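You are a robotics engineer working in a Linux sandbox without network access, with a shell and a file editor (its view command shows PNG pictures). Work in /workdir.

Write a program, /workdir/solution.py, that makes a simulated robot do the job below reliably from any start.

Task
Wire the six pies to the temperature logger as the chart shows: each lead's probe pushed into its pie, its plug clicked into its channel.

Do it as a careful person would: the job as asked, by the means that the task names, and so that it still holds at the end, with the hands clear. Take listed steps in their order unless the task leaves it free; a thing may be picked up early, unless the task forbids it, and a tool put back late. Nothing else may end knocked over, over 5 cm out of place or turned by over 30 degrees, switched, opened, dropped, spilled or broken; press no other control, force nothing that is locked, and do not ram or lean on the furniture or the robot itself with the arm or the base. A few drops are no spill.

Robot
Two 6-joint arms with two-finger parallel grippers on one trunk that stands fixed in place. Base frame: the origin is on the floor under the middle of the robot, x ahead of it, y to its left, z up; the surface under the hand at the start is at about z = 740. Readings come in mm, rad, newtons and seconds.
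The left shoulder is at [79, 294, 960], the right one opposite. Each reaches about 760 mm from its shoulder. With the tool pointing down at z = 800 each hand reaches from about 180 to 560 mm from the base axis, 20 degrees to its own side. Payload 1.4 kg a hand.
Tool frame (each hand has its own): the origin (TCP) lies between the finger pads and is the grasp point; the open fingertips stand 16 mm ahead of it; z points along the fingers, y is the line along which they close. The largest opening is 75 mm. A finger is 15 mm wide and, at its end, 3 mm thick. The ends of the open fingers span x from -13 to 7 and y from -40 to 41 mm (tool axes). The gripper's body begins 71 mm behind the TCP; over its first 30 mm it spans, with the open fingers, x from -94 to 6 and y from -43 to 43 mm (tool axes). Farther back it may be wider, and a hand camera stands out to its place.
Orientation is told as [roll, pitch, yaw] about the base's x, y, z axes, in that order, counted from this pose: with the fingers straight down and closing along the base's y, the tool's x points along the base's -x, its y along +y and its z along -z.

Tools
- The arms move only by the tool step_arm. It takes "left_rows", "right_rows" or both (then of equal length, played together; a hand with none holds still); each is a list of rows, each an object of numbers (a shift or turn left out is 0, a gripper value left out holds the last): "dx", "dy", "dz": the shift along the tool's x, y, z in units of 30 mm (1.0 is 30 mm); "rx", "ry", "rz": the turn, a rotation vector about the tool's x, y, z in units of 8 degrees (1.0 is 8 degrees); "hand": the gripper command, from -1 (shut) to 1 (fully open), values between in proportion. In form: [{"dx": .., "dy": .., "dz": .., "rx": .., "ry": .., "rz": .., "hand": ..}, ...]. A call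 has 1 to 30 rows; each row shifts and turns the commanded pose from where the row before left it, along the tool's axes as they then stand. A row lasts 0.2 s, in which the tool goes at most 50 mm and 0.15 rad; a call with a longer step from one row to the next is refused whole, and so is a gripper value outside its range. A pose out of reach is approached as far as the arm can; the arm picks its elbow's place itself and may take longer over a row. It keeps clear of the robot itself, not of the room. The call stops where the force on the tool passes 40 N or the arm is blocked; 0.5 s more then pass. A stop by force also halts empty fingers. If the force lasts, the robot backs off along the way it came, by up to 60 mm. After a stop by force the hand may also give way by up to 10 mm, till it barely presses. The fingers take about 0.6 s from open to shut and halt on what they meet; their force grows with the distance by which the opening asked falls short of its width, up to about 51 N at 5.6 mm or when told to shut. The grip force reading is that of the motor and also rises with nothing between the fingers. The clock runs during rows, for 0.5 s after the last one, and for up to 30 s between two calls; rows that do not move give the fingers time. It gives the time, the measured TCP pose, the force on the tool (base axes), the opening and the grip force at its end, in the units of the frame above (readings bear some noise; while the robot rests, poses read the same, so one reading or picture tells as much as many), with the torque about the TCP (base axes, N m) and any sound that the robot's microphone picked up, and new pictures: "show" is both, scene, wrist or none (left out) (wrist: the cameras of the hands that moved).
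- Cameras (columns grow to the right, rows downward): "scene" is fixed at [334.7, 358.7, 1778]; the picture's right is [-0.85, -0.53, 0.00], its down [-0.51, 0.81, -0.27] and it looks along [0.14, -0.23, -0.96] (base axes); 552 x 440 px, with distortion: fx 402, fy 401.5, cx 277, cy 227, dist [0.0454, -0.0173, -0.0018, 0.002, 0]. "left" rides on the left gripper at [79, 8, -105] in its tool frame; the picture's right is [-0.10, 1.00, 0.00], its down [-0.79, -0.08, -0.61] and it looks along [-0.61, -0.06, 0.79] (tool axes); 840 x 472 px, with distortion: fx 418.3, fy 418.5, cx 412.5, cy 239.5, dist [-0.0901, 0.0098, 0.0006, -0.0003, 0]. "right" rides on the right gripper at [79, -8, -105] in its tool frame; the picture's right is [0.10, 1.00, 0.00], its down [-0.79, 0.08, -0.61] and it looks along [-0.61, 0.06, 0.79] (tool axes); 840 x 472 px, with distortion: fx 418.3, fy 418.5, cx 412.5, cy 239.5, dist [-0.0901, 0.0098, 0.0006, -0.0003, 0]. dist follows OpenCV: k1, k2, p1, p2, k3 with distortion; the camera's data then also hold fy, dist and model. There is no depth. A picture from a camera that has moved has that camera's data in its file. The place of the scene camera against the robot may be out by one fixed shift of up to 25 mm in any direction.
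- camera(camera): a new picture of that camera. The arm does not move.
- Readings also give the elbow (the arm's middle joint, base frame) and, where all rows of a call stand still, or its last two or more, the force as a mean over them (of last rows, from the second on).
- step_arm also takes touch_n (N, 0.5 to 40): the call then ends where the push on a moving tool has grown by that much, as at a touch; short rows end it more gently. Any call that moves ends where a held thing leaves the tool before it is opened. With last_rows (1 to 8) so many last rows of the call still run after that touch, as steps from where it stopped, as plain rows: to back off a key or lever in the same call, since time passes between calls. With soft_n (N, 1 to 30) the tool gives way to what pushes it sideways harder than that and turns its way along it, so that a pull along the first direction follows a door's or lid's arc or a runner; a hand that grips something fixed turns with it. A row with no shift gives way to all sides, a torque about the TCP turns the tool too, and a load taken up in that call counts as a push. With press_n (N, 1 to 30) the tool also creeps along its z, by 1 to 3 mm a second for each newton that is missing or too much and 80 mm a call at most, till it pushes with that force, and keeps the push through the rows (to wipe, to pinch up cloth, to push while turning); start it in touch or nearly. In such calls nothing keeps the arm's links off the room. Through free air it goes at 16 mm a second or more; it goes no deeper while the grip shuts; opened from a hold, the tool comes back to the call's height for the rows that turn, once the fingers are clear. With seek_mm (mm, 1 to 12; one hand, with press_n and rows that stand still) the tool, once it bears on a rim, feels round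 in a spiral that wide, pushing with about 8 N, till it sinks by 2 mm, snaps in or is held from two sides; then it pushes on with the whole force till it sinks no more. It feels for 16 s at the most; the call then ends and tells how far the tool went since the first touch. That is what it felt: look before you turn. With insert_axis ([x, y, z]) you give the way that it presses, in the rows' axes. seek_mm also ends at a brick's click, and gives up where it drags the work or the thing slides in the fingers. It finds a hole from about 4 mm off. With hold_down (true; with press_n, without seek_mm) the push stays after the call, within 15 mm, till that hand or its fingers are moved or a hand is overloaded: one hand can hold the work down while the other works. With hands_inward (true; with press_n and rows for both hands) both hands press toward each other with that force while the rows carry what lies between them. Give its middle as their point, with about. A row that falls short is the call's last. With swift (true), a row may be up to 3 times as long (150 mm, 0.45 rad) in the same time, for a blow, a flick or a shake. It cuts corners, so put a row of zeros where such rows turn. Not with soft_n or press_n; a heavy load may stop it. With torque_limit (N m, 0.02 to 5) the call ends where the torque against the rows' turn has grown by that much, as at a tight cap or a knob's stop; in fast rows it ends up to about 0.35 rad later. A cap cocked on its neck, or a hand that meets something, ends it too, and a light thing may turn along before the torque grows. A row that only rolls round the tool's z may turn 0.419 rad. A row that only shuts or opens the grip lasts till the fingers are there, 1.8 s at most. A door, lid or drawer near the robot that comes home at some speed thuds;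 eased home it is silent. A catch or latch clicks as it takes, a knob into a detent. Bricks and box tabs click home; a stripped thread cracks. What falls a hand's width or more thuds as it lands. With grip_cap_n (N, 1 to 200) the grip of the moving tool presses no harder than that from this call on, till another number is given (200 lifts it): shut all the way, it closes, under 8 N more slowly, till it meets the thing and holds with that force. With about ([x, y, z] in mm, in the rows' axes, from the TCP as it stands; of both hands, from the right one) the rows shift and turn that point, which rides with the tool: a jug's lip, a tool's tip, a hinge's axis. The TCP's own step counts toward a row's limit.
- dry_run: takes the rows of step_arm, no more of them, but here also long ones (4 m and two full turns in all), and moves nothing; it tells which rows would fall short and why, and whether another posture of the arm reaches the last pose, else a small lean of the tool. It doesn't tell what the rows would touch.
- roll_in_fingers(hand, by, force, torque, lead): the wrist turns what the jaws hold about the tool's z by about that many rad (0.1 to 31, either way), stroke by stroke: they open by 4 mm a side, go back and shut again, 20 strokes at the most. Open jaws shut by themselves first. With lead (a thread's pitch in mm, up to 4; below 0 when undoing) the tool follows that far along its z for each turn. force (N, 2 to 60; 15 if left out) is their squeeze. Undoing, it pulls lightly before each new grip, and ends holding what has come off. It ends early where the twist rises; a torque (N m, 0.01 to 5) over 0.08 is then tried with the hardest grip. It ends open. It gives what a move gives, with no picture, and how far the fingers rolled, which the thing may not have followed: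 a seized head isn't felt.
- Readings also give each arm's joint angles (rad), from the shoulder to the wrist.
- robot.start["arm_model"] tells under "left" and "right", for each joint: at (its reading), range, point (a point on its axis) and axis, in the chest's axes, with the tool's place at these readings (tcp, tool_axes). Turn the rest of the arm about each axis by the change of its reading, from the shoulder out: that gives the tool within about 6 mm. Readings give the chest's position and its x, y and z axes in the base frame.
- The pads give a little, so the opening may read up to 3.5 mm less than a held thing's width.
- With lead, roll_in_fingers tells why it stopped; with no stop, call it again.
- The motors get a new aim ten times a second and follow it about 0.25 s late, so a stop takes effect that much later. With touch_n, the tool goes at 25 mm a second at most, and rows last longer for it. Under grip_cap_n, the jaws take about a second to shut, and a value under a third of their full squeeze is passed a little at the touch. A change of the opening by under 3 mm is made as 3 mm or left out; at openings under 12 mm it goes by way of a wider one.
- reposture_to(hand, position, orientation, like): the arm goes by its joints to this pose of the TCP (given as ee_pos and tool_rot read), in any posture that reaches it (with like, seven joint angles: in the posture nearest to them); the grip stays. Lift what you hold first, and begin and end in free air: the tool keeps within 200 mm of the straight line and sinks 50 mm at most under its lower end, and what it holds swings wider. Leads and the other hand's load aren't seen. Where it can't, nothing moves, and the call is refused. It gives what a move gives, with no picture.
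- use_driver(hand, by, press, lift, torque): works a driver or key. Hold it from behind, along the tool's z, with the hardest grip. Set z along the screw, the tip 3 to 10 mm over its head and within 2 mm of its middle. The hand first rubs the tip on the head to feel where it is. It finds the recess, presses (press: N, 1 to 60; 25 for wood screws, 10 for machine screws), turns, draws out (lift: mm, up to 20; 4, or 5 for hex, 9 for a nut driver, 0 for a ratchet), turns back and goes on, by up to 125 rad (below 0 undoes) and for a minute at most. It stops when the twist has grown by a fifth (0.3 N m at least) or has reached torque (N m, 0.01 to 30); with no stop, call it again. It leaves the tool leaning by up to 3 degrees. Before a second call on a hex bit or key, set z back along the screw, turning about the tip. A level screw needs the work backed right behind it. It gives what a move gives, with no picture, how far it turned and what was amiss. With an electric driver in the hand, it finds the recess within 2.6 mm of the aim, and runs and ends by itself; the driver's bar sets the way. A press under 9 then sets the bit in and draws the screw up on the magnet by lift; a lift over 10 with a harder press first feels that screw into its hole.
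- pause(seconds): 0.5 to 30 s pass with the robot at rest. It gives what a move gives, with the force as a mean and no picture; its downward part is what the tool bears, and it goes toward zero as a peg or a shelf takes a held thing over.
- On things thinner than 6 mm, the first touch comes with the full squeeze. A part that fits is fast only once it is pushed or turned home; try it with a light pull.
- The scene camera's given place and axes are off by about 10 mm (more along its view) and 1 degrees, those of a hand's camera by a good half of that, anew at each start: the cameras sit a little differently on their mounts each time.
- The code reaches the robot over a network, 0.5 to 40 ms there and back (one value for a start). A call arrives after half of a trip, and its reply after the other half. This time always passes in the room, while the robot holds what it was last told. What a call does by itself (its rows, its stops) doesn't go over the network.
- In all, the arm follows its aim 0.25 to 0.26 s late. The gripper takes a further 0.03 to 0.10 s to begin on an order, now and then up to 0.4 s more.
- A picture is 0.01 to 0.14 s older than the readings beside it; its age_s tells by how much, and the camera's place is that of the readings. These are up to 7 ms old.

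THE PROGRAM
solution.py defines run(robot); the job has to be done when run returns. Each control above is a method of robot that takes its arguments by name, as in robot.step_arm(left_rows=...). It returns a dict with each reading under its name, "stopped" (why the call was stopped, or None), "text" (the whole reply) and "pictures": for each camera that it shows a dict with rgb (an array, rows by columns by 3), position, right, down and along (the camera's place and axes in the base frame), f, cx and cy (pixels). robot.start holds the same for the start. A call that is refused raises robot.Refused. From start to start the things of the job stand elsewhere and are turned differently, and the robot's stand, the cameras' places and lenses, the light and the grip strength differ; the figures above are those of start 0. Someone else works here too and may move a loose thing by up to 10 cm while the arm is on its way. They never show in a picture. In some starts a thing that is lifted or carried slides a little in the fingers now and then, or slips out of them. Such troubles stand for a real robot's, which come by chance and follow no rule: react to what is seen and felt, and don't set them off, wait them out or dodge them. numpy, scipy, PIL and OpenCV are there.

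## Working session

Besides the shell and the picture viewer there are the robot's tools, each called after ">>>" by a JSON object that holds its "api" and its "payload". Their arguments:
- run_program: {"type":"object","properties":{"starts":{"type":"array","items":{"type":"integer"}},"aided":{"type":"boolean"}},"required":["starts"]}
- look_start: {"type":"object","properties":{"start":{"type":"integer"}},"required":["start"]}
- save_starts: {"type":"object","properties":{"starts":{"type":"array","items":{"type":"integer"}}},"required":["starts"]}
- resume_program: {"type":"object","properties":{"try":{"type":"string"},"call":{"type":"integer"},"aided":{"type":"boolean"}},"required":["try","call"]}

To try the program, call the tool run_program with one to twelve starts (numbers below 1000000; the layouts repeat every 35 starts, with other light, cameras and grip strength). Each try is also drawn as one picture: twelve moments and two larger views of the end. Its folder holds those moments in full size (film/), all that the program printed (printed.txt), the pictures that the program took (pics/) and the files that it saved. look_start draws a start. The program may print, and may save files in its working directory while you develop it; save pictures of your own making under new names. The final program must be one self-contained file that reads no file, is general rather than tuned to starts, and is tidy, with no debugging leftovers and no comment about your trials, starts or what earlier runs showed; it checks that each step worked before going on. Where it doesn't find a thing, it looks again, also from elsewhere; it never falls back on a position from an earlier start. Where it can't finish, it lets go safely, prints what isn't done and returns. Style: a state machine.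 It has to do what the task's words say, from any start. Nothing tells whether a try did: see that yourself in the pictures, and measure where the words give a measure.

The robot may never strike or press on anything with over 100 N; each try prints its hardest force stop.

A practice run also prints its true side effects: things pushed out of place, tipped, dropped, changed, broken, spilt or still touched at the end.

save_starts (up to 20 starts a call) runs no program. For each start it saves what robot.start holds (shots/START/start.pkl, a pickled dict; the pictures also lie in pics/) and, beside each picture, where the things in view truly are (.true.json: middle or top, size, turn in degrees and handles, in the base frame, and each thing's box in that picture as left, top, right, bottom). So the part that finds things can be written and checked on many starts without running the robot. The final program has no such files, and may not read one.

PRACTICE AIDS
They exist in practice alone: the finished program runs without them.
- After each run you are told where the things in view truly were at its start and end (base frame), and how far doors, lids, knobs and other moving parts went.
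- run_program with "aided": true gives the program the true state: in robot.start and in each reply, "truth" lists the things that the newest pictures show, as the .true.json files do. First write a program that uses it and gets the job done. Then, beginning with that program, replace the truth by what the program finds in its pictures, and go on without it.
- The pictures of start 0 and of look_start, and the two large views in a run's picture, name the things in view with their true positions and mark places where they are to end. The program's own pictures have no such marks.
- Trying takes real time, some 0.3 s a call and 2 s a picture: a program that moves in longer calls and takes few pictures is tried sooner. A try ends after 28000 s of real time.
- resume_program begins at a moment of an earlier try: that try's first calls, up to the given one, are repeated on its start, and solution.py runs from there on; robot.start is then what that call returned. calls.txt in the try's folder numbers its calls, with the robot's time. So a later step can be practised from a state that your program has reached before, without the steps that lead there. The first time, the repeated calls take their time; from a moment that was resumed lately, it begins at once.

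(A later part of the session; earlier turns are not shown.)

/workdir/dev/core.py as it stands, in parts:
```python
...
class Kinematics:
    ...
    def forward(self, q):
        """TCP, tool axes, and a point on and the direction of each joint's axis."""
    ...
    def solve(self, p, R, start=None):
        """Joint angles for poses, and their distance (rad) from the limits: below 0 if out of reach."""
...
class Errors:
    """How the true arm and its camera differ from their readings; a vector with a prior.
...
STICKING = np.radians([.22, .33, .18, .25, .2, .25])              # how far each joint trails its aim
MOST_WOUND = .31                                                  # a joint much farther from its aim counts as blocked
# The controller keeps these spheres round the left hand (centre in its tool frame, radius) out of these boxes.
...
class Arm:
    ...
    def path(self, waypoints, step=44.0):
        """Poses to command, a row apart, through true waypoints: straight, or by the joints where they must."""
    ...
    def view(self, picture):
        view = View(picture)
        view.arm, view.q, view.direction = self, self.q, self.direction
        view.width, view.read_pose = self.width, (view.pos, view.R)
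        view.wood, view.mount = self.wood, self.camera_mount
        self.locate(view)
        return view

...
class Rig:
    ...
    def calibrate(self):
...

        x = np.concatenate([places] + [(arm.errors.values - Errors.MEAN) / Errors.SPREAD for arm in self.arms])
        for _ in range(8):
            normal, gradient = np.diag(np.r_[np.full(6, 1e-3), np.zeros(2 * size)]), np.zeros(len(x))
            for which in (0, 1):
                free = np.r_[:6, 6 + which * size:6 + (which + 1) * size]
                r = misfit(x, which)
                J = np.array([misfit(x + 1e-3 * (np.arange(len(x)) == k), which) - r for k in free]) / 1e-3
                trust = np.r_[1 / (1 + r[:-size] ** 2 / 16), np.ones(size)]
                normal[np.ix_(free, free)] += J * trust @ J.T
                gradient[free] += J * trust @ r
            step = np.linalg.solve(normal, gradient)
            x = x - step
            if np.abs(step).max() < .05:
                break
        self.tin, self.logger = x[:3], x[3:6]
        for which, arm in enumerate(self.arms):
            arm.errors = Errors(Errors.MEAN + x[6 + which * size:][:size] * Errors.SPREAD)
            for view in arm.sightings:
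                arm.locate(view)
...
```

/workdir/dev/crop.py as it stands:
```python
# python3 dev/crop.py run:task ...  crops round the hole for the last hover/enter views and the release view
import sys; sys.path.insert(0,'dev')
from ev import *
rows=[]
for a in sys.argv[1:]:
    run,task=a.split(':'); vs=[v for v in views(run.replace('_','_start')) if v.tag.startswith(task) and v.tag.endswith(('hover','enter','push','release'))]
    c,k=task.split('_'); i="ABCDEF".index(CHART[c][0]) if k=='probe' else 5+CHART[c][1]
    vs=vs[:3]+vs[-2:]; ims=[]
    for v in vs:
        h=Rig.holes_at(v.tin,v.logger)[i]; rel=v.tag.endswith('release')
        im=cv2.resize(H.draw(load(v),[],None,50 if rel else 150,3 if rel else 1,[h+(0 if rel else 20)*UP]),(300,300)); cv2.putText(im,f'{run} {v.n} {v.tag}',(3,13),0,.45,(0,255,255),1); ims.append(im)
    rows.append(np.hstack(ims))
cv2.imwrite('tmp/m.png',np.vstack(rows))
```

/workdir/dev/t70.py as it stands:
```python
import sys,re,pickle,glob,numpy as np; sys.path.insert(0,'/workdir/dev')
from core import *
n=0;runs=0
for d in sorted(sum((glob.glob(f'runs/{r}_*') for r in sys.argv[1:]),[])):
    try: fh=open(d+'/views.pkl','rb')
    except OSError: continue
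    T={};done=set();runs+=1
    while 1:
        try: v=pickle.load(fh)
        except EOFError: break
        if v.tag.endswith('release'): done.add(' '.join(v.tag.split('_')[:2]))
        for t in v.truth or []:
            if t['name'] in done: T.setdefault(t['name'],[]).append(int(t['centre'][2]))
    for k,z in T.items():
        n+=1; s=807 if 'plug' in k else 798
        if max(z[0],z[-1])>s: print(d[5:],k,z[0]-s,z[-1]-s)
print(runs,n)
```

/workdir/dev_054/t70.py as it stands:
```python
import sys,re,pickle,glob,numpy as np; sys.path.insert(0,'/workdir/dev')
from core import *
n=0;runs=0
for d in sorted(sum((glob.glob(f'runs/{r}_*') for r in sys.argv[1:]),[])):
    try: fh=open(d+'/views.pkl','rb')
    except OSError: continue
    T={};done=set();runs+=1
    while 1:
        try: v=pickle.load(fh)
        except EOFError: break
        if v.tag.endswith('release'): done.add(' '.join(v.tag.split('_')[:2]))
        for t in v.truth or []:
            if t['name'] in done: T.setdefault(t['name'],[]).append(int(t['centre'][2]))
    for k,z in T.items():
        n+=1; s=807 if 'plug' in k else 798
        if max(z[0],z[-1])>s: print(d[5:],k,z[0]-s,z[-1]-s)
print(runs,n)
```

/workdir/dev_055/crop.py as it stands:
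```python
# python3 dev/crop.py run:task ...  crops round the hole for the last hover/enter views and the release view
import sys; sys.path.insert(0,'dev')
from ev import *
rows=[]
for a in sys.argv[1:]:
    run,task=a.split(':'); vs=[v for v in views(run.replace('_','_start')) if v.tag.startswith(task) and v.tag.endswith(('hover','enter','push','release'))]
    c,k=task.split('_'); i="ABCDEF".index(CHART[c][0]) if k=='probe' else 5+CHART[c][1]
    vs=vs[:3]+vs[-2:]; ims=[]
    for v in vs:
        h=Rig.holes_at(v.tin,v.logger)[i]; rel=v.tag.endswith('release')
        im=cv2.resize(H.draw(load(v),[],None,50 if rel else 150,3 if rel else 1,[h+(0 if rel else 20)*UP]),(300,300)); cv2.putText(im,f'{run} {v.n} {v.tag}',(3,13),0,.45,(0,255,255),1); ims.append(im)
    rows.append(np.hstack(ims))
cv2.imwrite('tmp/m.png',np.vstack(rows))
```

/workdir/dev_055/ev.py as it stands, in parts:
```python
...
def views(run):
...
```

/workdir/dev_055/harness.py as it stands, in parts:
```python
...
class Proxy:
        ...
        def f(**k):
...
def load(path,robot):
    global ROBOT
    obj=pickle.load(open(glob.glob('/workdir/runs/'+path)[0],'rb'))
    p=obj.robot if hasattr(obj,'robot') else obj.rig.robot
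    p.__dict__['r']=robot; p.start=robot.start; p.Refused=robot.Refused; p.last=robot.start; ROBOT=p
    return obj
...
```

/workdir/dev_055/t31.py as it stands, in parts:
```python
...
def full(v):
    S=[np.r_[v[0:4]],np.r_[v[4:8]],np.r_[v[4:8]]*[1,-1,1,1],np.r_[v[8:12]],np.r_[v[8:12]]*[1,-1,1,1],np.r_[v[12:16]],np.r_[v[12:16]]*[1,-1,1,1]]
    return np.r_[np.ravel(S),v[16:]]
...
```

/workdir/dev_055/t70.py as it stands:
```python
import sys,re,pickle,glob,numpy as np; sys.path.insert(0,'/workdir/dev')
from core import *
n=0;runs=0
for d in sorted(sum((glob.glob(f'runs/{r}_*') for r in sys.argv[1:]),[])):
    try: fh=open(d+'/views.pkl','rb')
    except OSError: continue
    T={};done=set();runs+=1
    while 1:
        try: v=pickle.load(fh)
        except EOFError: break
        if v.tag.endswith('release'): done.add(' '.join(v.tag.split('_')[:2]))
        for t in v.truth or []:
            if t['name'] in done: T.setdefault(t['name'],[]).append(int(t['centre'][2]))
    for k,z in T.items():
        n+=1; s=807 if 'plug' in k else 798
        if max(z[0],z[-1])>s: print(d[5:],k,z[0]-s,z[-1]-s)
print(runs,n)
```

```bash
cd /workdir; python3 dev/t81.py 059 2>&1 | cut -c1-220
```

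```text
631 l strain  11 rms 0.18 q0 +:-0.12 -: 0.10 -: 0.03 -: 0.18 +:-0.27 -: 0.03 +:-0.17 -: 0.18 +: 0.03 ptp [0.45, 0.08, 0.02, 0.05, 0.3, 0.12]
631 r strain   7 rms 0.13 q0 +:-0.01 -: 0.07 +:-0.04 +:-0.25 -: 0.16 +:-0.13 -: 0.04 +:-0.04 -: 0.15 +:-0.07 ptp [0.41, 0.07, 0.03, 0.11, 0.21, 0.22]
632 l strain   9 rms 0.14 q0 +: 0.01 -: 0.08 -: 0.13 +:-0.11 -: 0.20 +:-0.23 -: 0.04 +:-0.16 -: 0.11 +: 0.02 ptp [0.43, 0.05, 0.04, 0.07, 0.27, 0.25]
632 r strain  12 rms 0.13 q0 +:-0.06 +: 0.03 -:-0.02 +:-0.17 -: 0.19 +:-0.15 -: 0.05 +:-0.10 -:-0.01 +:-0.01 ptp [0.37, 0.06, 0.03, 0.13, 0.31, 0.25]
635 l strain   7 rms 0.25 q0 +:-0.09 -: 0.09 +:-0.09 +:-0.09 -: 0.17 -: 0.03 +:-0.15 -: 0.04 +: 0.09 ptp [0.32, 0.08, 0.01, 0.05, 0.28, 0.33]
635 r strain  13 rms 0.10 q0 +: 0.11 -: 0.08 +:-0.15 +:-0.21 -: 0.27 +:-0.31 -: 0.00 +:-0.09 -: 0.09 +: 0.06 ptp [0.58, 0.07, 0.03, 0.11, 0.34, 0.23]
638 l strain   6 rms 0.16 q0 +: 0.06 -: 0.16 -: 0.02 +:-0.18 -: 0.06 +:-0.11 -: 0.21 +:-0.15 -:-0.03 +: 0.04 ptp [0.39, 0.09, 0.01, 0.04, 0.26, 0.15]
638 r strain   6 rms 0.24 q0 +:-0.04 -: 0.12 +:-0.17 +:-0.21 -: 0.22 +:-0.25 -: 0.02 +:-0.11 -: 0.15 +: 0.01 ptp [0.47, 0.07, 0.01, 0.11, 0.24, 0.15]
639 l strain   8 rms 0.13 q0 +:-0.07 -: 0.02 -:-0.07 +:-0.17 -: 0.23 +:-0.15 -: 0.09 +:-0.19 -: 0.15 +: 0.25 ptp [0.44, 0.09, 0.04, 0.07, 0.39, 0.17]
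639 r strain   6 rms 0.09 q0 +:-0.08 -: 0.03 +:-0.16 +:-0.13 -: 0.20 +:-0.21 -: 0.04 +: 0.06 -: 0.10 +:-0.09 ptp [0.41, 0.08, 0.08, 0.12, 0.24, 0.16]
640 l strain  12 rms 0.11 q0 +:-0.17 -: 0.01 -: 0.12 +:-0.15 -: 0.11 +:-0.13 -: 0.00 +:-0.11 -: 0.19 +: 0.03 ptp [0.36, 0.11, 0.03, 0.14, 0.32, 0.2]
640 r strain   9 rms 0.12 q0 +: 0.03 +: 0.07 +:-0.14 +:-0.10 -: 0.15 +:-0.26 -:-0.13 +:-0.13 -: 0.09 ptp [0.41, 0.13, 0.04, 0.11, 0.35, 0.13]
642 l strain   9 rms 0.15 q0 -: 0.15 +:-0.12 +:-0.17 -: 0.17 +:-0.41 -: 0.03 +:-0.06 -: 0.22 +: 0.02 +:-0.01 ptp [0.62, 0.08, 0.13, 0.14, 0.38, 0.3]
642 r strain  37 rms 0.24 q0 +:-0.35 -: 0.64 +:-0.65 +: 0.93 -:-0.07 +: 0.22 -:-0.01 +:-0.41 -:-0.07 +:-0.44 ptp [1.58, 0.11, 0.1, 0.15, 0.38, 0.67]
644 l strain  11 rms 0.14 q0 +:-0.11 -: 0.10 +:-0.03 +:-0.17 -: 0.07 -: 0.12 +:-0.09 -: 0.14 +:-0.08 ptp [0.31, 0.04, 0.12, 0.05, 0.44, 0.2]
644 r strain  11 rms 0.10 q0 +:-0.12 -: 0.11 -: 0.12 +:-0.24 -: 0.19 +:-0.27 -: 0.04 +:-0.20 -: 0.16 +: 0.03 ptp [0.46, 0.08, 0.01, 0.1, 0.33, 0.2]
645 l strain  12 rms 0.18 q0 +: 0.02 -: 0.09 +:-0.21 +: 0.03 -: 0.17 +:-0.17 -: 0.06 +:-0.07 -: 0.08 +:-0.08 ptp [0.38, 0.03, 0.06, 0.09, 0.42, 0.32]
645 r strain   6 rms 0.11 q0 +:-0.21 -: 0.05 +:-0.06 +:-0.18 -: 0.20 +:-0.19 -: 0.08 +:-0.12 -: 0.12 +: 0.07 ptp [0.41, 0.02, 0.05, 0.15, 0.34, 0.47]
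646 l strain   8 rms 0.10 q0 +: 0.06 -: 0.10 -: 0.06 +:-0.15 -: 0.17 +:-0.22 -:-0.00 +:-0.17 -: 0.18 +: 0.03 ptp [0.4, 0.07, 0.03, 0.06, 0.25, 0.17]
646 r strain   6 rms 0.10 q0 +: 0.01 +:-0.22 +:-0.01 +:-0.22 -: 0.18 +:-0.16 -:-0.10 +:-0.14 -: 0.20 +:-0.01 ptp [0.42, 0.08, 0.01, 0.08, 0.28, 0.27]
647 l strain   8 rms 0.14 q0 +:-0.12 -: 0.05 -: 0.16 +:-0.26 -: 0.18 +:-0.12 -: 0.02 +: 0.04 -: 0.11 +:-0.01 ptp [0.43, 0.1, 0.02, 0.08, 0.38, 0.21]
647 r strain   6 rms 0.10 q0 +:-0.03 -: 0.04 -: 0.05 +:-0.26 -: 0.25 +:-0.12 -: 0.03 +:-0.05 -: 0.08 +:-0.02 ptp [0.51, 0.09, 0.01, 0.06, 0.25, 0.17]
648 l strain  11 rms 0.19 q0 +:-0.05 -: 0.18 +:-0.06 +:-0.22 -: 0.25 +:-0.21 -:-0.10 +:-0.08 -: 0.14 +:-0.04 ptp [0.48, 0.06, 0.07, 0.12, 0.37, 0.12]
648 r strain   7 rms 0.10 q0 +:-0.07 -: 0.10 -:-0.02 +:-0.06 -: 0.32 +:-0.21 -:-0.06 +:-0.11 -: 0.17 +:-0.01 ptp [0.53, 0.11, 0.03, 0.12, 0.34, 0.21]
```

```bash
cd /workdir; sed -n 1,200p dev/p3_ends.py; grep -n "def refit" -A60 dev/p5_pick.py
```

```text
# ---------------------------------------------------------------- the leads' ends in pictures

# Logarithms of red/green and blue/green, less those of the table's wood.
TINTS = {"wood": (0, 0), "crust": (.3, -.35), "grey": (-.17, .36), "red": (.85, .3), "green": (-.9, -.13),
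         "blue": (-.6, 1.0), "purple": (.4, 1.35)}
BODY_RADIUS = 5.9
BODY_LENGTH = {"plug": 27.6, "probe": 33.6}
GRIP_TO_FRONT = {kind: length - 3.2 for kind, length in BODY_LENGTH.items()}
PIN_LENGTH = {"plug": 14.0, "probe": 32.0}
PIN_RADIUS = {"plug": 1.75, "probe": 1.5}
AXIS_Z = TABLE_Z + BODY_RADIUS           # height of the axis of an end that lies on the table


def wood_colour(rgb):
    pixels = rgb[::4, ::4].reshape(-1, 3) + 1.0
    red, blue = np.log(pixels[:, [0, 2]] / pixels[:, [1]]).T
    wood = (red > .05) & (red < .5) & (blue < -.3) & (blue > -.8) & (pixels[:, 1] > 45)
    return np.median(pixels[wood], 0) if wood.sum() > 500 else None


def against_wood(image, wood):
    """Logarithms of a picture's colours less those of the wood nearby, so that shade drops out."""
    ratio = np.log((image + 3) / np.float32(wood + 3))
    small = ratio[::4, ::4]
    weight = np.float32((norm(small[..., [0, 2]] - small[..., [1]]) < .17) & (small[..., 1] > -1.5))[..., None]
    sums = cv2.GaussianBlur(np.dstack([small * weight, weight]), (0, 0), 3.5)
    return ratio - cv2.resize(sums[..., :3] / (sums[..., 3:] + .01), image.shape[1::-1])


def ramp(x):
    return np.clip(x + .5, 0, 1)


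def hand_parts(width):
    """Corners of the convex parts of a gripper in its tool frame: both fingers and the body."""
    finger = np.array([[6, 0, 16], [6, 3.5, 16], [-4, 0, 16], [-4, 3.5, 16], [6, 0, -75], [6, 31, -55],
                       [6, 31, -75], [-80, 0, -58], [-70, 34, -50], [-60, 34, -75]]) + [0, width / 2, 0]
    return [finger, finger * [1, -1, 1], box_corners((-94, -60, -100), (0, 60, -57))]


def in_tool_frame(view):
    """The view with its camera's pose given in the frame of the hand that carries it."""
    view = copy.copy(view)
    view.pos, view.R = view.mount
    return view


def own_hand(view):
    """The parts of the hand that carries the camera, in the frame in which the view's pose is given."""
    p, R = view.mount
    return [view.pos + (part - p) @ R @ view.R.T for part in hand_parts(view.width)]


class End:
    """A probe or plug: the middle of its body's front face, and the direction in which its pin points."""

    seeming = 0.0        # if it is held: how far from its place it seems to be in the hand's pictures
    pitchedness = 0.0    # if it lies with its rear up: by how much that fits its picture better than lying level

    def __init__(self, kind, front, axis):
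        self.kind, self.front, self.axis = kind, front, axis

    def along(self, distance):
        return self.front + np.multiply.outer(distance, self.axis)

    @property
    def tip(self):
        return self.along(PIN_LENGTH[self.kind])

    @property
    def middle(self):
        return self.along(-BODY_LENGTH[self.kind] / 2)

    @property
    def grip(self):
        return self.along(-GRIP_TO_FRONT[self.kind])

    @property
    def raised(self):
        """How much higher its middle is than when it lies level, if it rests on the table with its rear up."""
        sine, half = -self.axis[..., 2], BODY_LENGTH[self.kind] / 2
        cosine = np.sqrt(1 - sine ** 2)
        on_tip = (half + PIN_LENGTH[self.kind]) * sine + PIN_RADIUS[self.kind] * cosine
        return np.maximum(half * sine + BODY_RADIUS * cosine, on_tip) - BODY_RADIUS

    @property
    def lifted(self):
        """The same for the place where it is gripped."""
        return self.grip[2] - self.middle[2] + self.raised

    @property
    def hangs(self):
        return self.lifted > 15

    def carried(self, p, R):
        """This end, given in the frame (p, R), in the base frame."""
        return End(self.kind, p + turn(R, self.front), turn(R, self.axis))

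    def strip(self, view, along, across):
        """Points beside the axis, as a camera sees it."""
        points = self.along(along)
        return points + np.asarray(across)[..., None] * unit(np.cross(points - view.pos, self.axis))


def outline_of(kind):
    """Rows of: along, across, radius by which it bulges along, outward along and across, weight."""
    length, pin, r = BODY_LENGTH[kind], PIN_LENGTH[kind], BODY_RADIUS
    half = [(s, r, 0, 0, 1, 1) for s in np.linspace(2.5 - length, -2, 9)]
    half += [(0, t, np.sqrt((r - .3) ** 2 - t * t), 1, .2, 1.5) for t in (2.8, 3.5, 4.2)]
    half += [(-length, t, -np.sqrt((r - .3) ** 2 - t * t), -1, .2, 2.5) for t in (4.3, 4.8)]
    half += [(-length - s, 3.7 - .105 * s, 0, 0, 1, 1) for s in (4.5, 6.5, 8.5)]
    half += [(s, PIN_RADIUS[kind], 0, 0, 1, .7) for s in np.linspace(5, pin - 5, 5)] + [(pin - .3, .3, 0, 1, 0, .5)]
    return np.vstack([half, np.array(half) * [1, -1, 1, 1, -1, 1]])


OUTLINES = {kind: outline_of(kind) for kind in BODY_LENGTH}


class Sight:
    """A view in which ends of one colour are sought, leaving out what lies behind the given convex parts.

    An end is sought among those that place(x) gives for stacks of parameters x, scaled to about a mm.
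    Of its outline, only what lies less than `back` behind the front face is used."""

    def __init__(self, view, colour, hidden=(), back=50.0):
        self.view, self.back = view, back
        self.pale = colour == "white"        # its shaded end face is as dim as the table, so only its side shows
        self.image = cv2.GaussianBlur(view.rgb.astype(np.float32), (0, 0), .7)
        self.logs = np.log(self.image + 15) @ np.float32(2 * np.eye(3) - 1 / 3)     # tints count double
        ratio = against_wood(self.image, view.wood)
        tint, brightness = ratio[..., [0, 2]] - ratio[..., [1]], ratio.mean(-1)
        distance = {name: norm(tint - np.float32(centre)) for name, centre in TINTS.items()}

        def share(*names):
            nearest = lambda inside: np.min([d for name, d in distance.items() if (name in names) == inside], 0)
            return ramp((nearest(False) - nearest(True)) / .3)

        self.neutral, self.warm = share("grey", "wood", "crust"), share("wood", "crust")
        if colour == "white":
            self.own = share("grey") * ramp((brightness - .1) / .2)
        elif colour == "black":
            sheen = 2.6 * np.clip(tint[..., 1] - tint[..., 0], 0, .52) ** 2
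            self.own = share("grey", "wood") * ramp((sheen - .72 - brightness) / .2)
        else:
            self.own = share(colour)
        self.bare = self.warm * ramp((brightness + .65) / .25) * ramp((.4 - brightness) / .2)
        self.ratio = ratio  # dev
        self.shown = 1 - np.float32(silhouette(view, hidden))
        self.layers = np.dstack([self.logs, self.own])

    def table(self, kind):
        return OUTLINES[kind][OUTLINES[kind][:, 0] > -self.back]

    def outline(self, end):
        """Points of the outline of a stack of ends, their outward directions, and their weights where in view."""
        along, across, bulge, out_along, out_across, weight = self.table(end.kind).T[..., None]
        axis = end.axis[:, None]
        points = end.front[:, None] + along * axis
        rays = unit(points - self.view.pos)
        sideways = np.cross(rays, axis)
        if self.pale:
            bulge = np.where(np.sum(rays * axis, -1, keepdims=True) < 0, -np.abs(bulge), bulge)
        sine = np.clip(norm(sideways), .35, 1)[..., None]
        points = points + (bulge * np.sqrt(1 - sine ** 2) * axis + across * sideways) / sine
        shown, seen = self.view.sample(points, self.shown)
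        return points, (out_along * axis + out_across * sideways) / sine, weight[:, 0] * shown * seen

    def quality(self, end):
        """How well the picture shows the outlines of a stack of ends, from 0 to 1, and the share of them in view."""
        points, outward, weight = self.outline(end)
        table = self.table(end.kind)
        inner, outer = (self.view.sample(points + sign * outward, self.layers)[0] for sign in (-1, 1))
        body, side = table[:, 0] < 0, np.int32(table[:, 1] > 0)
        votes = weight[:, None] * (body & (side == [[0], [1]])) + 1e-6
        paint = (votes @ inner / votes.sum(-1, keepdims=True))[:, side]
        unlike = lambda a, b: 1 - 1 / (1 + np.sum((a - b)[..., :3] ** 2, -1) / .12)
        edge = unlike(inner, outer)
        painted = np.maximum(unlike(outer, paint) - unlike(inner, paint), inner[..., 3] - outer[..., 3])
        value = np.where(table[:, 0] <= 0, (edge + painted) * (.3 + .2 * inner[..., 3]), edge)
        seen = weight.sum(1) / table[:, 5].sum()
        return np.sum(value * weight, 1) / table[:, 5].sum() / (.7 * seen + .3), seen

    def search(self, place, spans):
        """The best parameters on a grid of unit steps, and their quality."""
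        trials = np.array(list(itertools.product(*[np.arange(-n, n + 1.0) for n in spans])))
        scores = self.quality(place(trials))[0] - .03 * np.sum((trials / np.maximum(spans, 1)) ** 2, 1)
        return trials[scores.argmax()], scores.max()

    def refine(self, place, x, spread):
        """The end near place(x) whose outline lies on the picture's edges; spread is how far from 0 x may be."""
        for reach in (1.4, 1.0, .8):
            points, outward, weight = (part[0] for part in self.outline(place(x[None])))
            steps = np.linspace(-reach, reach, 15)
            profile = self.view.sample(points[:, None] + steps[:, None] * outward[:, None], self.image)[0]
            slope = norm(np.gradient(profile, steps, axis=1)) ** 4 + 1e-3
            edges = self.view.project(points + (slope @ steps / slope.sum(1))[:, None] * outward)
            normals = self.view.project(points + outward) - self.view.project(points)
            normals *= (np.sqrt(weight) * np.minimum(slope.max(1) ** .25 / 30, 1) / .15 / norm(normals) ** 2)[:, None]
158:def refit(view, colour, end, spans, table=None, afresh=False):
159-    """A lying end as a new picture shows it, and that picture's Sight.
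160-
161-    table is the table's height, once it has been felt; afresh says that the end may have any pitch."""
162-    sight = Sight(view, colour, own_hand(view))
163-    lying = end.kind, view.on_plane(view.project(end.middle), (table or TABLE_Z) + BODY_RADIUS), heading(end.axis)
164-    place = level_end(*lying)
165-    found = sight.refine(place, sight.search(place, spans)[0], np.full(3, 9.0))
166-    was_pitched = end.axis[2] < 0
167-    if found.quality < .82 and (was_pitched or table is None):
168-        if afresh:
169-            ray = end.middle - end.eye
170-            place = pitched_end(end.kind, end.eye + ray * (AXIS_Z - end.eye[2]) / ray[2], heading(end.axis), end.eye, 33)
171-        else:
172-            place = pitched_end(*lying, view.pos, max(18, angle_between(end.axis, UP) - 90))
173-        pitched = sight.refine(place, sight.search(place, spans + (4 if afresh else 2,))[0], np.full(4, 9.0))
174-        H.log(f"level q{found.quality:.2f} pitched {-pitched.axis[2] * 57:.0f} q{pitched.quality:.2f}")  # dev
175-        pitched.pitchedness = pitched.quality - found.quality + .7 * end.pitchedness
176-        if pitched.axis[2] < -.12 and pitched.pitchedness > .06:
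177-            found = pitched
178-    H.log("refit", found.middle - end.middle, f"{heading(-found.axis):.1f} q{found.quality:.2f} seen{found.seen:.2f}")  # dev
179-    H.draw(view, [found], "refit", 100)  # dev
180-    if found.quality < .25:
181-        raise Trouble("the %s %s has moved" % (colour, end.kind))
182-    return found, sight
183-
184-
185-def bare_beside(sight, end):
186-    """How far the table is bare on either side of the place where a lying end is gripped."""
187-    across, reaches = np.arange(7.5, 19), []
188-    for sign in (-1, 1):
189-        points = end.grip + np.arange(-5, 8)[:, None, None] * end.axis + sign * across[:, None] * np.cross(end.axis, UP)
190-        points[..., 2] = AXIS_Z - 1
191-        clutter = sight.view.sample(points, (1 - sight.bare) * sight.shown)[0].mean(0)
192-        reaches.append(across[np.argmax(np.r_[clutter[:-1] > .3, True])])
193-    return np.array(reaches)
194-
195-
196-def in_hand(view, colour, held, spans, spread, trust=0.0, known=None, least=.2):
197-    """The held end, in the tool frame, as its hand's camera shows it with at least some quality.
198-
199-    Its size tells its distance only roughly, so that gets the given trust. For the rest the end
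200-    keeps its expected distance or, if a known direction is given, its expected place along that."""
201-    view = in_tool_frame(view)
202-    sight, place = Sight(view, colour, own_hand(view)), near_held(End(held.kind, held.front + held.seeming, held.axis))
203-    found = sight.refine(place, sight.search(place, spans)[0], np.array(spread))
204-    H.draw(view, [found], "hand", 100)  # dev
205-    if not holding(view) or found.quality < least:
206-        raise Trouble("the %s %s is not in the fingers" % (colour, held.kind))
207-    found.gain = found.quality - sight.quality(place(np.zeros((1, 5))))[0][0]
208-    ray = unit(found.tip - view.pos)
209-    known = ray if known is None else known
210-    farther = (found.grip - held.grip) @ known / (ray @ known)
211-    found.seeming = ray * ((1 - trust) * farther + trust * SEEMS_FARTHER)
212-    found.front = found.front - found.seeming
213-    H.log("in hand", found.grip, f"swing {swing_of(found):.1f} skew {found.axis[1] * 57:.1f} farther {farther:.1f} q{found.quality:.2f} gain{found.gain:.2f} seen{found.seen:.2f} w{view.width} needle {sight.needle(found, 17, 30):.2f}")  # dev
214-    return found
215-
216-
217-def in_hand_again(view, colour, held):
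218-    """The held end as it was known, unless a new picture shows clearly that it has slipped."""
```

```bash
cd /workdir; sed -n 200,320p dev/p3_ends.py; sed -n 217,240p dev/p5_pick.py; cat dev/t82.py; sed -n 1,60p dev/ev.py
```

```text
            normals *= (np.sqrt(weight) * np.minimum(slope.max(1) ** .25 / 30, 1) / .15 / norm(normals) ** 2)[:, None]
            for _ in range(3):
                trials = x + .01 * np.eye(len(x) + 1, len(x), -1)
                r = np.sum((self.view.project(self.outline(place(trials))[0]) - edges) * normals, -1)
                J, trust = (r[1:] - r[0]) / .01, 1 / (1 + r[0] ** 2 / 4)
                prior = 1 / np.square(spread)
                x = x - np.linalg.solve(J * trust @ J.T + np.diag(prior), J * trust @ r[0] + prior * x)
        stack = place(x[None])
        end = End(stack.kind, stack.front[0], stack.axis[0])
        end.quality, end.seen = (value[0] for value in self.quality(stack))
        end.eye = self.view.pos
        return end

    def band(self, end, layer, first, last, across):
        """A layer's values in rows across the axis, from first to last along it; rows out of view are left out."""
        points = end.strip(self.view, np.arange(first, last)[:, None], [across])
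        shown, seen = self.view.sample(points, self.shown)
        seen = (seen & (shown > .5)).all(1)
        return self.view.sample(points, layer)[0][seen if seen.mean() > .5 else seen & False]

    def needle(self, end, first, last):
        """How clearly a thin colourless line runs along the axis ahead of the body, from 0 to 1; NaN if hidden."""
        across = [-3.6, -1.2, -.6, 0, .6, 1.2, 3.6]
        band, neutral, warm = (self.band(end, layer, first, last, across) for layer in (self.logs, self.neutral, self.warm))
        band = band[(neutral.min(1) > .5) & (warm.max(1) > .5)]
        contrast = norm(band[:, 1:-1, None] - band[:, None, [0, -1]]).min(2).max(1)
        return ramp((np.median(contrast) - .26) / .24) if len(band) > 2 else np.nan

    def pointing(self, end):
        """Above 0 if what is ahead of the body differs more from it in colour than what is behind it."""
        length = BODY_LENGTH[end.kind]
        bands = [self.band(end, self.logs, first, first + 7, [-1, 0, 1]) for first in (5, -length / 2 - 3, -length - 11)]
        if min(map(len, bands)) == 0:
            return np.nan
        ahead, body, behind = (np.median(band.max(1), 0) for band in bands)
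        return np.tanh(norm(ahead - body) - norm(behind - body))


def level_end(kind, middle, yaw):
    """Placing of an end that lies level: along, across, and turned in steps of 4 degrees."""
    def place(x):
        axis = about_z(yaw + 4 * x[:, 2])[..., 0]
        return End(kind, middle + x[:, :2] @ about_z(yaw).T[:2] + axis * BODY_LENGTH[kind] / 2, axis)
    return place


def pitched_end(kind, middle, yaw, eye, pitch):
    """Placing as in level_end, but with the rear held up by a pitch and steps of 6 degrees, on the same line of sight."""
    def place(x):
        level = level_end(kind, middle, yaw)(x)
        axis = (about_z(heading(level.axis)) @ about_y(np.maximum(pitch + 6 * x[:, 3], 0)))[..., 0]
        toward = eye - level.middle
        centre = level.middle + toward * (End(kind, level.front, axis).raised / toward[:, 2])[:, None]
        return End(kind, centre + axis * BODY_LENGTH[kind] / 2, axis)
    return place


def likely_bodies(sight, middle, half):
    """Middles and directions of the blobs in a patch that have the size of an end's body."""
    grid = plane_grid(middle[0] - half[0], middle[0] + half[0], middle[1] - half[1], middle[1] + half[1], AXIS_Z, 1.5)
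    own, seen = sight.view.sample(grid, sight.own * sight.shown)
    offsets = 1.5 * np.stack(np.mgrid[-13:14, -13:14], -1)
    yaws, responses = np.arange(0, 180, 12), []
    for yaw in yaws:
        along, across = np.moveaxis(offsets @ about_z(yaw)[:2, :2], -1, 0)
        strips = [(np.abs(along) < 17) & (np.abs(across - at) < width) for at, width in ((0, 5), (-10, 2), (10, 2))]
        inner, *sides = (cv2.filter2D(own * seen, -1, strip / strip.sum()) for strip in strips)
        responses.append(inner - .45 * np.sum(sides, 0))
    best = np.max(responses, 0)
    for _ in range(6):
        peak = np.unravel_index(best.argmax(), best.shape)
        if best[peak] < .4:
            return
        yaw = yaws[np.argmax([response[peak] for response in responses])]
        yield grid[peak], yaw
        best[np.all(np.abs((grid - grid[peak]) @ about_z(yaw)) < [34, 9, 1], -1)] = 0


def end_at(sight, kinds, pitched, middle, yaw):
    """The end that best explains a blob, with its score and whether its kind and direction are sure; or None."""
    fits = []
    for kind, flip in itertools.product(kinds, (0, 180)):
        place = pitched_end(kind, middle, yaw + flip, sight.view.pos, 24) if pitched else level_end(kind, middle, yaw + flip)
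        spans = (9, 3, 5, 4) if pitched else (9, 3, 3)
        end = sight.refine(place, sight.search(place, spans)[0], np.full(len(spans), 9.0))
        signs = np.array([sight.needle(end, 5, 11), sight.pointing(end), sight.needle(end, 17, 30) - .5])
        end.score = end.quality + np.nan_to_num(signs) @ [.1, .25, .3 if kind == "probe" else -.3]
        end.told = np.isfinite(signs[1:1 + len(kinds)]).all()
        fits.append(end)
    end, second = sorted(fits, key=lambda end: -end.score)[:2]
    across = sight.band(end, sight.own, 3 - BODY_LENGTH[end.kind], -2, [-10, -4, -2, 0, 2, 4, 10])
    across = across.mean(0) if len(across) else np.zeros(7)
    end.filled = np.sort(across[1:6])[2] - .35 * across[[0, 6]].sum()
    end.lead = end.score - second.score
    end.sure = end.lead > (.08 if end.told else .25) and end.seen > .7 and end.quality > .45
    return end if end.score > .5 and end.quality > .33 and end.filled > .5 else None


def lying_ends(sight, kinds, middle, half, pitched=False):
    """The ends that lie in a patch, level or perhaps pitched, the clearest first."""
    ends = filter(None, (end_at(sight, kinds, pitched, *blob) for blob in likely_bodies(sight, middle, half)))
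    ends = sorted(ends, key=lambda end: -end.score)
    return [end for k, end in enumerate(ends) if all(norm(end.middle - other.middle) > 11 for other in ends[:k])]


def standing_end(view, colour, kind, front, spans):
    """An upright end, sought within spans above or below a place and to its side."""
    sight, sideways = Sight(view, colour, own_hand(view)), unit(np.cross(front - view.pos, UP))
    place = lambda x: End(kind, front + x @ [UP, sideways], np.tile(-UP, (len(x), 1)))
    return sight.refine(place, sight.search(place, spans)[0], np.full(2, 20.0))


def near_held(held):
    """Placing near a held end, in the tool frame: along it, across it, toward a finger, swung and skewed."""
    sideways = np.array([0.0, 1, 0])
    across = unit(np.cross(sideways, held.axis))

    def place(x):
        axis = unit(about_y(2 * x[:, 3]) @ held.axis + .04 * x[:, 4:] * sideways)
        return End(held.kind, held.grip + x[:, :3] @ [held.axis, across, sideways] + GRIP_TO_FRONT[held.kind] * axis, axis)
    return place
def in_hand_again(view, colour, held):
    """The held end as it was known, unless a new picture shows clearly that it has slipped."""
    found = in_hand(view, colour, held, (4, 2, 1, 0, 1), (4, 2.5, 2, .7, 2), least=-1)
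    H.log("slipped" if found.gain > .08 + max(held.quality - found.quality, 0) else "as before", found.tip - held.tip)  # dev
    return found if found.gain > .08 + max(held.quality - found.quality, 0) else held


def lower_to_table(arm, p, R, depths):
    """Go down along the fingers past a pose until they bear on the table; its height by the arm's reckoning."""
    for depth in depths:
        if arm.nudge(p + depth * R[:, 2], R, free=depth < 0)["stopped"] or arm.force[2] > 22:
            raise Trouble("something is in the %s hand's way" % arm.name)
        if depth > 0 and arm.pose[0][2] - p[2] + depth > 2 and arm.force[2] > 1.5:
            break
    p, R = arm.pose
    return p[2] + np.min(np.vstack(hand_parts(arm.width)[:2]) @ R[2])


def approach(rig, arm, colour, end):
    """Bring the hand over a lying end; the end, the hand's lean, and how far the table is bare beside it."""
    for _ in range(2):
        reached = lambda lean: arm.reaches(*(grasp_pose(end, *lean, height) for height in (50, -12)))
        lean = next((lean for lean, _ in grasps(rig, arm, end) if reached(lean)), None)
        if lean is None:
import sys,glob,cv2,numpy as np
rows=[]
for a in sys.argv[1:]:
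    run,lo,hi=a.split(':'); ims=[]
    for f in sorted(glob.glob(f"runs/{run.replace('_','_start')}/dbg/*_touch.png")):
        n=int(f.split('/')[-1][:4])
        if int(lo)<=n<=int(hi):
            im=cv2.imread(f)[60:300,180:340]; im=cv2.resize(im,None,fx=1.3,fy=1.3,interpolation=cv2.INTER_CUBIC); cv2.putText(im,f'{run[4:]} {n}',(3,13),0,.45,(0,255,255),1); ims.append(im)
    ims=(ims+[ims[0]*0]*8)[:8]; rows.append(np.hstack(ims))
cv2.imwrite('tmp/m.png',np.vstack(rows))
import sys,time,pickle,glob,json; sys.path.insert(0,'dev')
from core import *
import harness as H
np.set_printoptions(precision=1,suppress=True,linewidth=200)
def views(run):
    out=[]; fh=open(f'runs/{run}/views.pkl','rb')
    files={f:np.array(json.load(open(f))['position']) for f in glob.glob(f'runs/{run}/pics/*t.json')}
    used=set()
    while 1:
        try: v=pickle.load(fh)
        except EOFError: break
        c=[f for f in sorted(files) if f.endswith(v.arm+'.json') and f not in used and norm(files[f]-v.read_pose[0])<.2]
        if not c: continue
        used.add(c[0]); v.file=c[0][:-4]+'png'; out.append(v)
    return out
def load(v): v.rgb=cv2.imread(v.file)[...,::-1].copy(); return v
def truths(vs):
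    T={}
    for v in vs:
        for t in v.truth or []:
            if t['name'].endswith(('plug','probe')):
                c,k=t['name'].split(); ax=-about_z(t['yaw']+90)[:,0]
                if ax[0]>0: ax=-ax
                T.setdefault((c,k),End(k,np.array(t['centre'])+ax*(11 if k=='plug' else 6),ax))
    return T
class FakeRig(Rig):
    def __init__(s,v): s.tin,s.logger=v.tin,v.logger
def one(run):
    vs=views(run); T=truths(vs); rows=[]
    for v in vs:
        if v.tag not in('over','close','hover') and not(run.startswith('012') and v.n in(65,67,69,71)and v.tin is not None and v.width>20): continue
        load(v); furn=[placed(box_corners(lo,hi),pose,0) for pose,lo,hi in FakeRig(v).boxes()[:3]]
        for c in COL[v.arm]:
            if (c,'plug') not in T or (c,'probe') not in T: continue
            s=Sight(v,c,furn+own_hand(v)); mid=(T[c,'plug'].middle+T[c,'probe'].middle)/2
            es=lying_ends(s,('plug','probe'),(380,mid[1]),(210,220))
            for k in('plug','probe'):
                t=T[c,k]; pts=t.along(np.linspace(-45,PIN_LENGTH[k]+8,9))[None]+np.array([[[0,14,0]],[[0,-14,0]]])
                sh,se=v.sample(pts,s.shown); vis=(sh*se).mean()
                near=[e for e in es if norm(e.middle-t.middle)<27 and all(norm(e.middle-t.middle)<=norm(e.middle-T[c,j].middle)+14 for j in('plug','probe'))]
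                e=min(near,key=lambda e:(e.kind!=k,-e.score)) if near else None
                if e is not None: e.used=True
                st='miss' if e is None else 'ok' if e.kind==k and e.axis@t.axis>.9 else 'flip' if e.kind==k else 'kind'
                rows.append((run,v.n,v.tag,c,k,st,vis,e,v))
            for e in es:
                if not hasattr(e,'used'): rows.append((run,v.n,v.tag,c,e.kind,'false',1,e,v))
    return rows
COL={'left':('green','blue','red'),'right':('black','white')}
if __name__=='__main__':
    from multiprocessing import Pool
    if len(sys.argv)>1: COL={'left':(),'right':('black','white')}
    rows=sum(Pool(2).map(one,[r.split('/')[-1] for r in sorted(glob.glob('runs/013*'))+['runs/012_start0']]),[])
    from collections import Counter
    for c in('green','blue','red','black','white'):
        r=[x for x in rows if x[3]==c and x[6]>.95]
        if r: print(c,dict(Counter((x[5],bool(x[7] and x[7].sure)) for x in r)),'ok score pct',np.percentile([x[7].score for x in r if x[5]=='ok'],[0,5,50]).round(2).tolist(),'q',np.percentile([x[7].quality for x in r if x[5]=='ok'],[0,5,50]).round(2).tolist())
    bad=[x for x in rows if x[5]!='ok' and (x[6]>.95 and x[5]=='miss' or x[7] and x[7].sure)]
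    ims=[]
    for x in bad[:36]:
        e=x[7] or truths(views(x[0]))[x[3],x[4]]
```

```bash
cd /workdir; cat > dev/t83.py <<'E'
import sys; sys.path.insert(0,'dev')
from ev import *
run='059_start642'
cks=sorted(glob.glob(f'runs/{run}/ck/*'),key=lambda f:int(f.split('/')[-1].split('_')[0]))
rig=pickle.load(open(cks[0],'rb')).rig
for v in views(run):
    a=rig.left if v.arm=='left' else rig.right
    p,R=a.kin.forward(v.q)[:2]
    j=json.load(open(v.file[:-3]+'json'))
    print(v.n,v.arm,(p+R@a.mount[0]-v.read_pose[0]).round(1),j.get('age_s'),np.degrees(v.q[0]).round(1))
E
python3 dev/t83.py | head -60; sed -n 1,80p dev/harness.py
```

```text
3 left [0.2 0.1 0.2] 0.077 -10.0
4 right [ 0.1  0.7 -1.1] 0.079 -10.1
6 left [ 0.1 -0.1  0.2] 0.088 -13.7
7 right [ 0.4  0.  -0.5] 0.08 -13.9
9 left [-0.   0.   0.4] 0.103 -16.8
10 right [ 0.1  0.1 -0.2] 0.105 -16.9
12 left [ 0.1 -0.2  0.1] 0.094 -4.7
13 right [ 0.1 -0.2 -0.4] 0.096 -4.7
16 left [-0.1 -0.1 -0.1] 0.103 46.1
18 left [-0.1 -0.2 -0.2] 0.091 46.0
20 left [-0.1 -0.1 -0.1] 0.099 27.3
22 left [0.1 0.3 0.1] 0.087 27.4
24 left [0.  0.1 0.1] 0.075 32.6
26 left [-0.1  0.1  0.6] 0.102 31.5
28 left [-0.   0.4 -0.1] 0.077 32.6
30 left [-0.1  0.8  0.4] 0.088 34.4
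32 left [-0.3 -0.   0.8] 0.084 18.6
34 left [-0.4  0.3 -0.2] 0.094 25.7
36 left [-0.2  0.4  0.1] 0.089 15.9
38 left [-0.1  0.3  0.3] 0.086 35.2
40 left [-0.1 -0.1  0.6] 0.071 28.6
42 left [-0.4 -0.3  0.1] 0.079 46.5
45 right [ 0.3 -0.1 -0. ] 0.088 38.8
47 right [ 0.3  0.  -0.4] 0.079 38.0
49 right [ 0.1  0.2 -0.4] 0.104 40.2
51 right [ 0.1  0.4 -0.2] 0.079 42.0
53 right [ 0.3  0.1 -0.1] 0.092 27.8
55 right [ 0.5 -0.   0.2] 0.102 32.8
57 right [-0.   0.  -0.5] 0.077 25.2
59 right [0.6 0.3 0.2] 0.104 42.3
61 right [-0.1  0.3 -0.5] 0.076 32.5
63 right [ 0.2  0.4 -0.3] 0.081 50.7
66 left [ 0.3 -0.3  0. ] 0.074 45.0
68 left [-0.3 -0.3  0.2] 0.095 45.1
70 left [ 0.1  0.  -0.1] 0.093 26.6
72 left [ 0.1 -0.2  0.1] 0.074 26.6
74 left [ 0.2 -0.6 -0.1] 0.075 31.7
76 left [-0.1 -0.3 -0.1] 0.083 30.9
78 left [-0.1  0.2  0.4] 0.1 32.0
80 left [0.3 0.2 0.3] 0.102 33.8
82 left [ 0.3 -0.3  0.2] 0.098 18.0
84 left [-0.2 -0.2  0.4] 0.074 25.2
86 left [0.  0.3 0.1] 0.102 15.7
88 left [-0.2  0.   0.3] 0.1 35.1
90 left [-0.2  0.4 -0.1] 0.075 28.1
92 left [-0.1 -0.3  0.1] 0.096 45.7
95 right [-0.1  0.1 -0.5] 0.095 38.5
97 right [ 0.4 -0.1 -0.9] 0.076 37.3
99 right [0.1 0.2 0.2] 0.087 39.6
101 right [ 0.   0.4 -0.5] 0.072 41.3
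103 right [ 0.1 -0.2 -0.4] 0.086 26.9
105 right [ 0.2 -0.3 -0.1] 0.085 32.4
107 right [0.  0.2 0. ] 0.097 24.7
109 right [-0.   0.6 -0.2] 0.101 42.2
111 right [-0.2 -0.1 -0.3] 0.073 32.2
113 right [ 0.6 -0.2  0.2] 0.075 50.9
# development only: logging proxy + checkpoints
import pickle, time, glob, os, json
import numpy as np
np.set_printoptions(precision=1,suppress=True,linewidth=200)
class Proxy:
    def __init__(s,robot):
        s.__dict__['r']=robot; s.start=robot.start; s.Refused=robot.Refused; s.n=0; s.t=robot.start['t']; s.last=robot.start; s.truth={}; s.npic=0
        s.note(robot.start)
    def note(s,o):
        for t in o.get('truth',[]): s.truth[t['name']]=t
    def __getstate__(s): return dict(n=s.n,t=s.t,truth=s.truth,npic=s.npic)
    def __setstate__(s,d): s.__dict__.update(d)
    def __getattr__(s,name):
        if name.startswith('_') or name=='r': raise AttributeError(name)
        def f(**k):
            o=getattr(s.r,name)(**k); s.n+=1; s.note(o)
            if 't' in o: s.t=o['t']; s.last=o
            with open('trace.txt','a') as fh:
                extra=[l for l in o['text'].split('\n') if not l.startswith(('left_','right_','chest','t:'))]
                kk={a:(len(b) if a.endswith('rows') else b) for a,b in k.items()}
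                hs=[h for h in('left','right') if h+'_rows' in k and h+'_ee_pos' in o]
                print(s.n,s.t,name,kk,*[f"{o[h+'_ee_pos']} F{o[h+'_force']} w{o[h+'_width']} g{o[h+'_gripper_force']}" for h in hs],*extra if name!='camera' else [],file=fh)
            return o
        return f
ROBOT=None
def log(*a):
    with open('log.txt','a') as fh: print(f'[{ROBOT.n} {ROBOT.t:.0f}]',*a,file=fh)
def wrap(robot):
    global ROBOT; ROBOT=Proxy(robot); return ROBOT
def save(obj,tag):
    os.makedirs('ck',exist_ok=True)
    for a in getattr(obj,'rig',obj).arms:
        for v in a.sightings: v.rgb=np.zeros((1,1,3),np.uint8)
    pickle.dump(obj,open(f'ck/{ROBOT.n}_{tag}.pkl','wb')); log('checkpoint',tag)
def load(path,robot):
    global ROBOT
    obj=pickle.load(open(glob.glob('/workdir/runs/'+path)[0],'rb'))
    p=obj.robot if hasattr(obj,'robot') else obj.rig.robot
    p.__dict__['r']=robot; p.start=robot.start; p.Refused=robot.Refused; p.last=robot.start; ROBOT=p
    return obj
def draw(view,ends,name=None,crop=None,sc=2,pts=()):
    import cv2, core
    im=(255*(view.rgb[...,::-1]/255.)**.7).astype(np.uint8)
    im=cv2.resize(im,None,fx=sc,fy=sc,interpolation=cv2.INTER_CUBIC)
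    P=lambda p:tuple(np.round((view.project(p)+.5)*sc*8-4).astype(int).tolist())
    for e,col in zip(ends,[(0,255,255),(255,0,255),(255,255,0),(0,0,255)]*3):
        L=core.BODY_LENGTH[e.kind]
        for s,t in [(0,5.5),(0,-5.5),(-L,5.5),(-L,-5.5),(-L/2,5.5),(-L/2,-5.5),(0,0),(core.PIN_LENGTH[e.kind],0)]:
            cv2.circle(im,P(e.strip(view,np.array(float(s)),np.array(float(t)))),12,col,-1,cv2.LINE_AA,3)
    for p in pts: cv2.circle(im,P(p),12,(0,255,0),-1,cv2.LINE_AA,3)
    if crop:
        c=(view.project(ends[0].front if len(ends) else pts[0])*sc).astype(int); h=crop*sc
        im=cv2.copyMakeBorder(im,h,h,h,h,0); c=np.clip(c,0,np.array(view.rgb.shape[1::-1])*sc); im=im[c[1]:c[1]+2*h,c[0]:c[0]+2*h]
    if name: os.makedirs('dbg',exist_ok=True); cv2.imwrite(f'dbg/{ROBOT.n:04d}_{name}.png',im)
    return im

def seen(view):
    import copy
    v=copy.copy(view); del v.rgb; v.arm=view.arm.name; v.mount=view.arm.camera_mount; v.n=ROBOT.n; v.tag=TAG
    v.truth=ROBOT.last.get('truth'); v.tin,v.logger=view.arm.rig.tin,view.arm.rig.logger
    with open('views.pkl','ab') as fh: pickle.dump(v,fh)
TAG=''
def truth_end(colour,kind):
    t=ROBOT.truth.get(f'{colour} {kind}')
    return t and (t['centre'],t.get('yaw',0)+90,t.get('tilt'))

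def record(name,item):
    with open(name+'.pkl','ab') as fh: pickle.dump((ROBOT.n,item),fh)
def records(path):
    with open(path,'rb') as fh:
        while True:
            try: yield pickle.load(fh)
            except EOFError: return
STOP=None
def state(job):
    global TAG
    t=job.task; TAG=f"{t.colour}_{t.kind}_{job.state}" if t and job.state!='choose' else job.state
    tr=t and ROBOT.truth.get(f'{t.colour} {t.kind}')
    log('STATE',TAG,f'cpu{time.process_time():.0f}',*((tr['centre'],tr.get('tilt')) if tr and job.state in('choose','approach','recover') else ()))
    if job.state!='survey':
```

```bash
cd /workdir; cat > /tmp/e1.py <<'E'
import sys; sys.path.insert(0,'/workdir/dev'); from sub import *
sub('p2','''                trust = np.r_[1 / (1 + r[:-size] ** 2 / 16), np.ones(size)]
                normal[np.ix_(free, free)] += J * trust @ J.T
                gradient[free] += J * trust @ r
''','''                of_view = [i for i, view in enumerate(self.arms[which].sightings) for _ in range(2 * len(view.holes))]
                of_view = np.r_[of_view, np.full(len(r) - len(of_view), np.nan)]
                play = J[6:][Errors.OFFSETS].T * PLAY / Errors.SPREAD[Errors.OFFSETS]
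                scatter = np.eye(len(r)) + play @ play.T * (of_view == of_view[:, None])
                weighted = np.linalg.solve(scatter + np.diag(np.linalg.solve(scatter, r) ** 2 / 16 * ~np.isnan(of_view)), J.T).T
                normal[np.ix_(free, free)] += weighted @ J.T
                gradient[free] += weighted @ r
''','''MOST_WOUND = .31 ''','''PLAY = np.array([.5, .03, .03, .05, .3, .3])                      # degrees by which its true angle differs from view to view
MOST_WOUND = .31 ''')
E
grep -n "white_plug" -A0 runs/059_start647/log.txt | head -20; awk '/STATE white_plug_enter/,/STATE choose/' runs/059_start647/log.txt | cut -c1-170 | head -60; python3 dev/t70.py 059 055 056 057 058 2>&1 | tail -20
```

```text
224:[307 284] STATE white_plug_seek cpu14
--
231:[315 295] STATE white_plug_approach cpu15 [262.0, -208.0, 748.0] 79
--
236:[318 298] STATE white_plug_pick cpu16
--
249:[328 306] STATE white_plug_lift cpu16
--
251:[330 307] STATE white_plug_swing cpu16
--
268:[346 328] STATE white_plug_hover cpu17
--
271:[349 330] STATE white_plug_enter cpu17
--
290:[373 353] STATE white_plug_push cpu18
--
299:[390 370] STATE white_plug_release cpu18
[349 330] STATE white_plug_enter cpu17
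[350 331] nudge right asked 16.8 left [-0.4 -0.2  0.5] F [ 0.8 -0.7  0.6]
[351 331] in hand [1.5 0.2 8.8] swing 32.0 skew 0.1 farther 4.8 q0.35 gain0.05 seen0.77 w10.6 needle nan
[351 331] as before [-0.8  0.1 -0.6]
[351 331] marks 3 [0, 2, 4, 1] [0, 2, 4, 1] [ 0.5 -0.1  0.8  0.2] merit 15.5
[354 334] brush 0.0 room 0.61
[355 339] brushed [ 0.8 -0.7 -0.7] [ 1.2  2.7 -0.2]
[359 343] in hand [2.2 0.1 9. ] swing 28.9 skew 0.9 farther 2.5 q0.27 gain0.01 seen0.78 w10.6 needle nan
[359 343] as before [-1.9  0.6  0.7]
[359 343] marks 3 [0, 2, 4, 1] [0, 2, 4, 1] [ 0.4 -1.1 -0.9  0.2] merit 15.8
[359 343] touch 0 miss -8.2 -1.3 seen True depth -0.0 by reading [-6.5 -0.3 -0. ] [-1.4 -0.3  3.2]
[363 346] in hand [2.  0.1 9. ] swing 29.8 skew 0.8 farther 3.3 q0.25 gain0.04 seen0.78 w10.6 needle nan
[363 346] as before [-1.6  0.5  0.3]
[363 346] marks 3 [0, 2, 4, 1] [0, 2, 4, 1] [ 0.5  1.  -1.1  0.2] merit 15.4
[363 346] touch 1 miss 4.4 -0.0 seen True depth 3.0 by reading [ 0.8 -0.4  3. ] [0.  0.3 2.4]
[365 349] stir 4.0 [-0.1  0.8 -1.2] [-0.1 -0.8  4. ]
[367 350] sink 8.7 [1.5 1.6 8.5]
[369 351] caught 3.8 [-1.7  3.5  1.1] [-1.5 -3.2  1. ]
[371 352] caught 5.6 [ 1.7 -0.9  0.8] [-5.1 -0.4  1.4]
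[373 353] STATE white_plug_push cpu18
[375 355] press 12 depth 9.1 [-1.3 -0.5 -1.5] [-2.3 -2.8 12.9] 3 None False
[377 356] press 16 depth 11.2 [-1.3 -1.1 -3.5] [-0.9 -0.8 17.3] 3 None False
[379 357] press 20 depth 13.6 [-3.2 -2.1 -6. ] [-1.3 -1.4 20.9] 3 None False
[381 361] press 20 depth 15.5 [-4.6 -2.1 -7.9] [-0.4 -1.8 21.7] 17 None False
[383 365] press 24 depth 18.2 [ -6.7  -3.6 -10.6] [-0.4 -2.9 27.4] 17 None True
[385 366] press 24 depth 22.2 [ -7.4  -4.6 -14.6] [-2.1 -1.9 24.8] 3 None True
[387 367] press 12.0 depth 14.7 [-2.2 -0.8 -6.5] [-3.3 -3.7 15.5] 3 None True
[389 369] press 4 depth 12.1 [-1.4 -0.3 -3.9] [-0.5 -1.1  3.1] 3 None True
[390 370] STATE white_plug_release cpu18
[395 375] STATE choose cpu18 [427.0, 11.0, 809.0] 2
055_start595 black plug 1 0
055_start599 black plug 1 0
055_start606 blue probe 2 3
055_start626 black plug 1 0
059_start639 green plug 1 1
059_start647 white plug 2 3
27 252
```

```bash
cd /workdir; python3 /tmp/e1.py; python3 dev/crop.py 059_647:white_plug; ls runs/059_start647/ runs/059_start647/dbg | sed -n 1,12p; ls runs/059_start647/dbg | awk -F_ '$1>345 && $1<400'
```

```text
runs/059_start647/:
calls.txt
ck
dbg
film
film.png
log.txt
pics
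printed.txt
solution.py
trace.txt
views.pkl
0346_hand.png
0351_aim.png
0351_hand.png
0359_hand.png
0359_touch.png
0363_hand.png
0363_touch.png
0395_left.png
0397_ends.png
0399_ends.png
```

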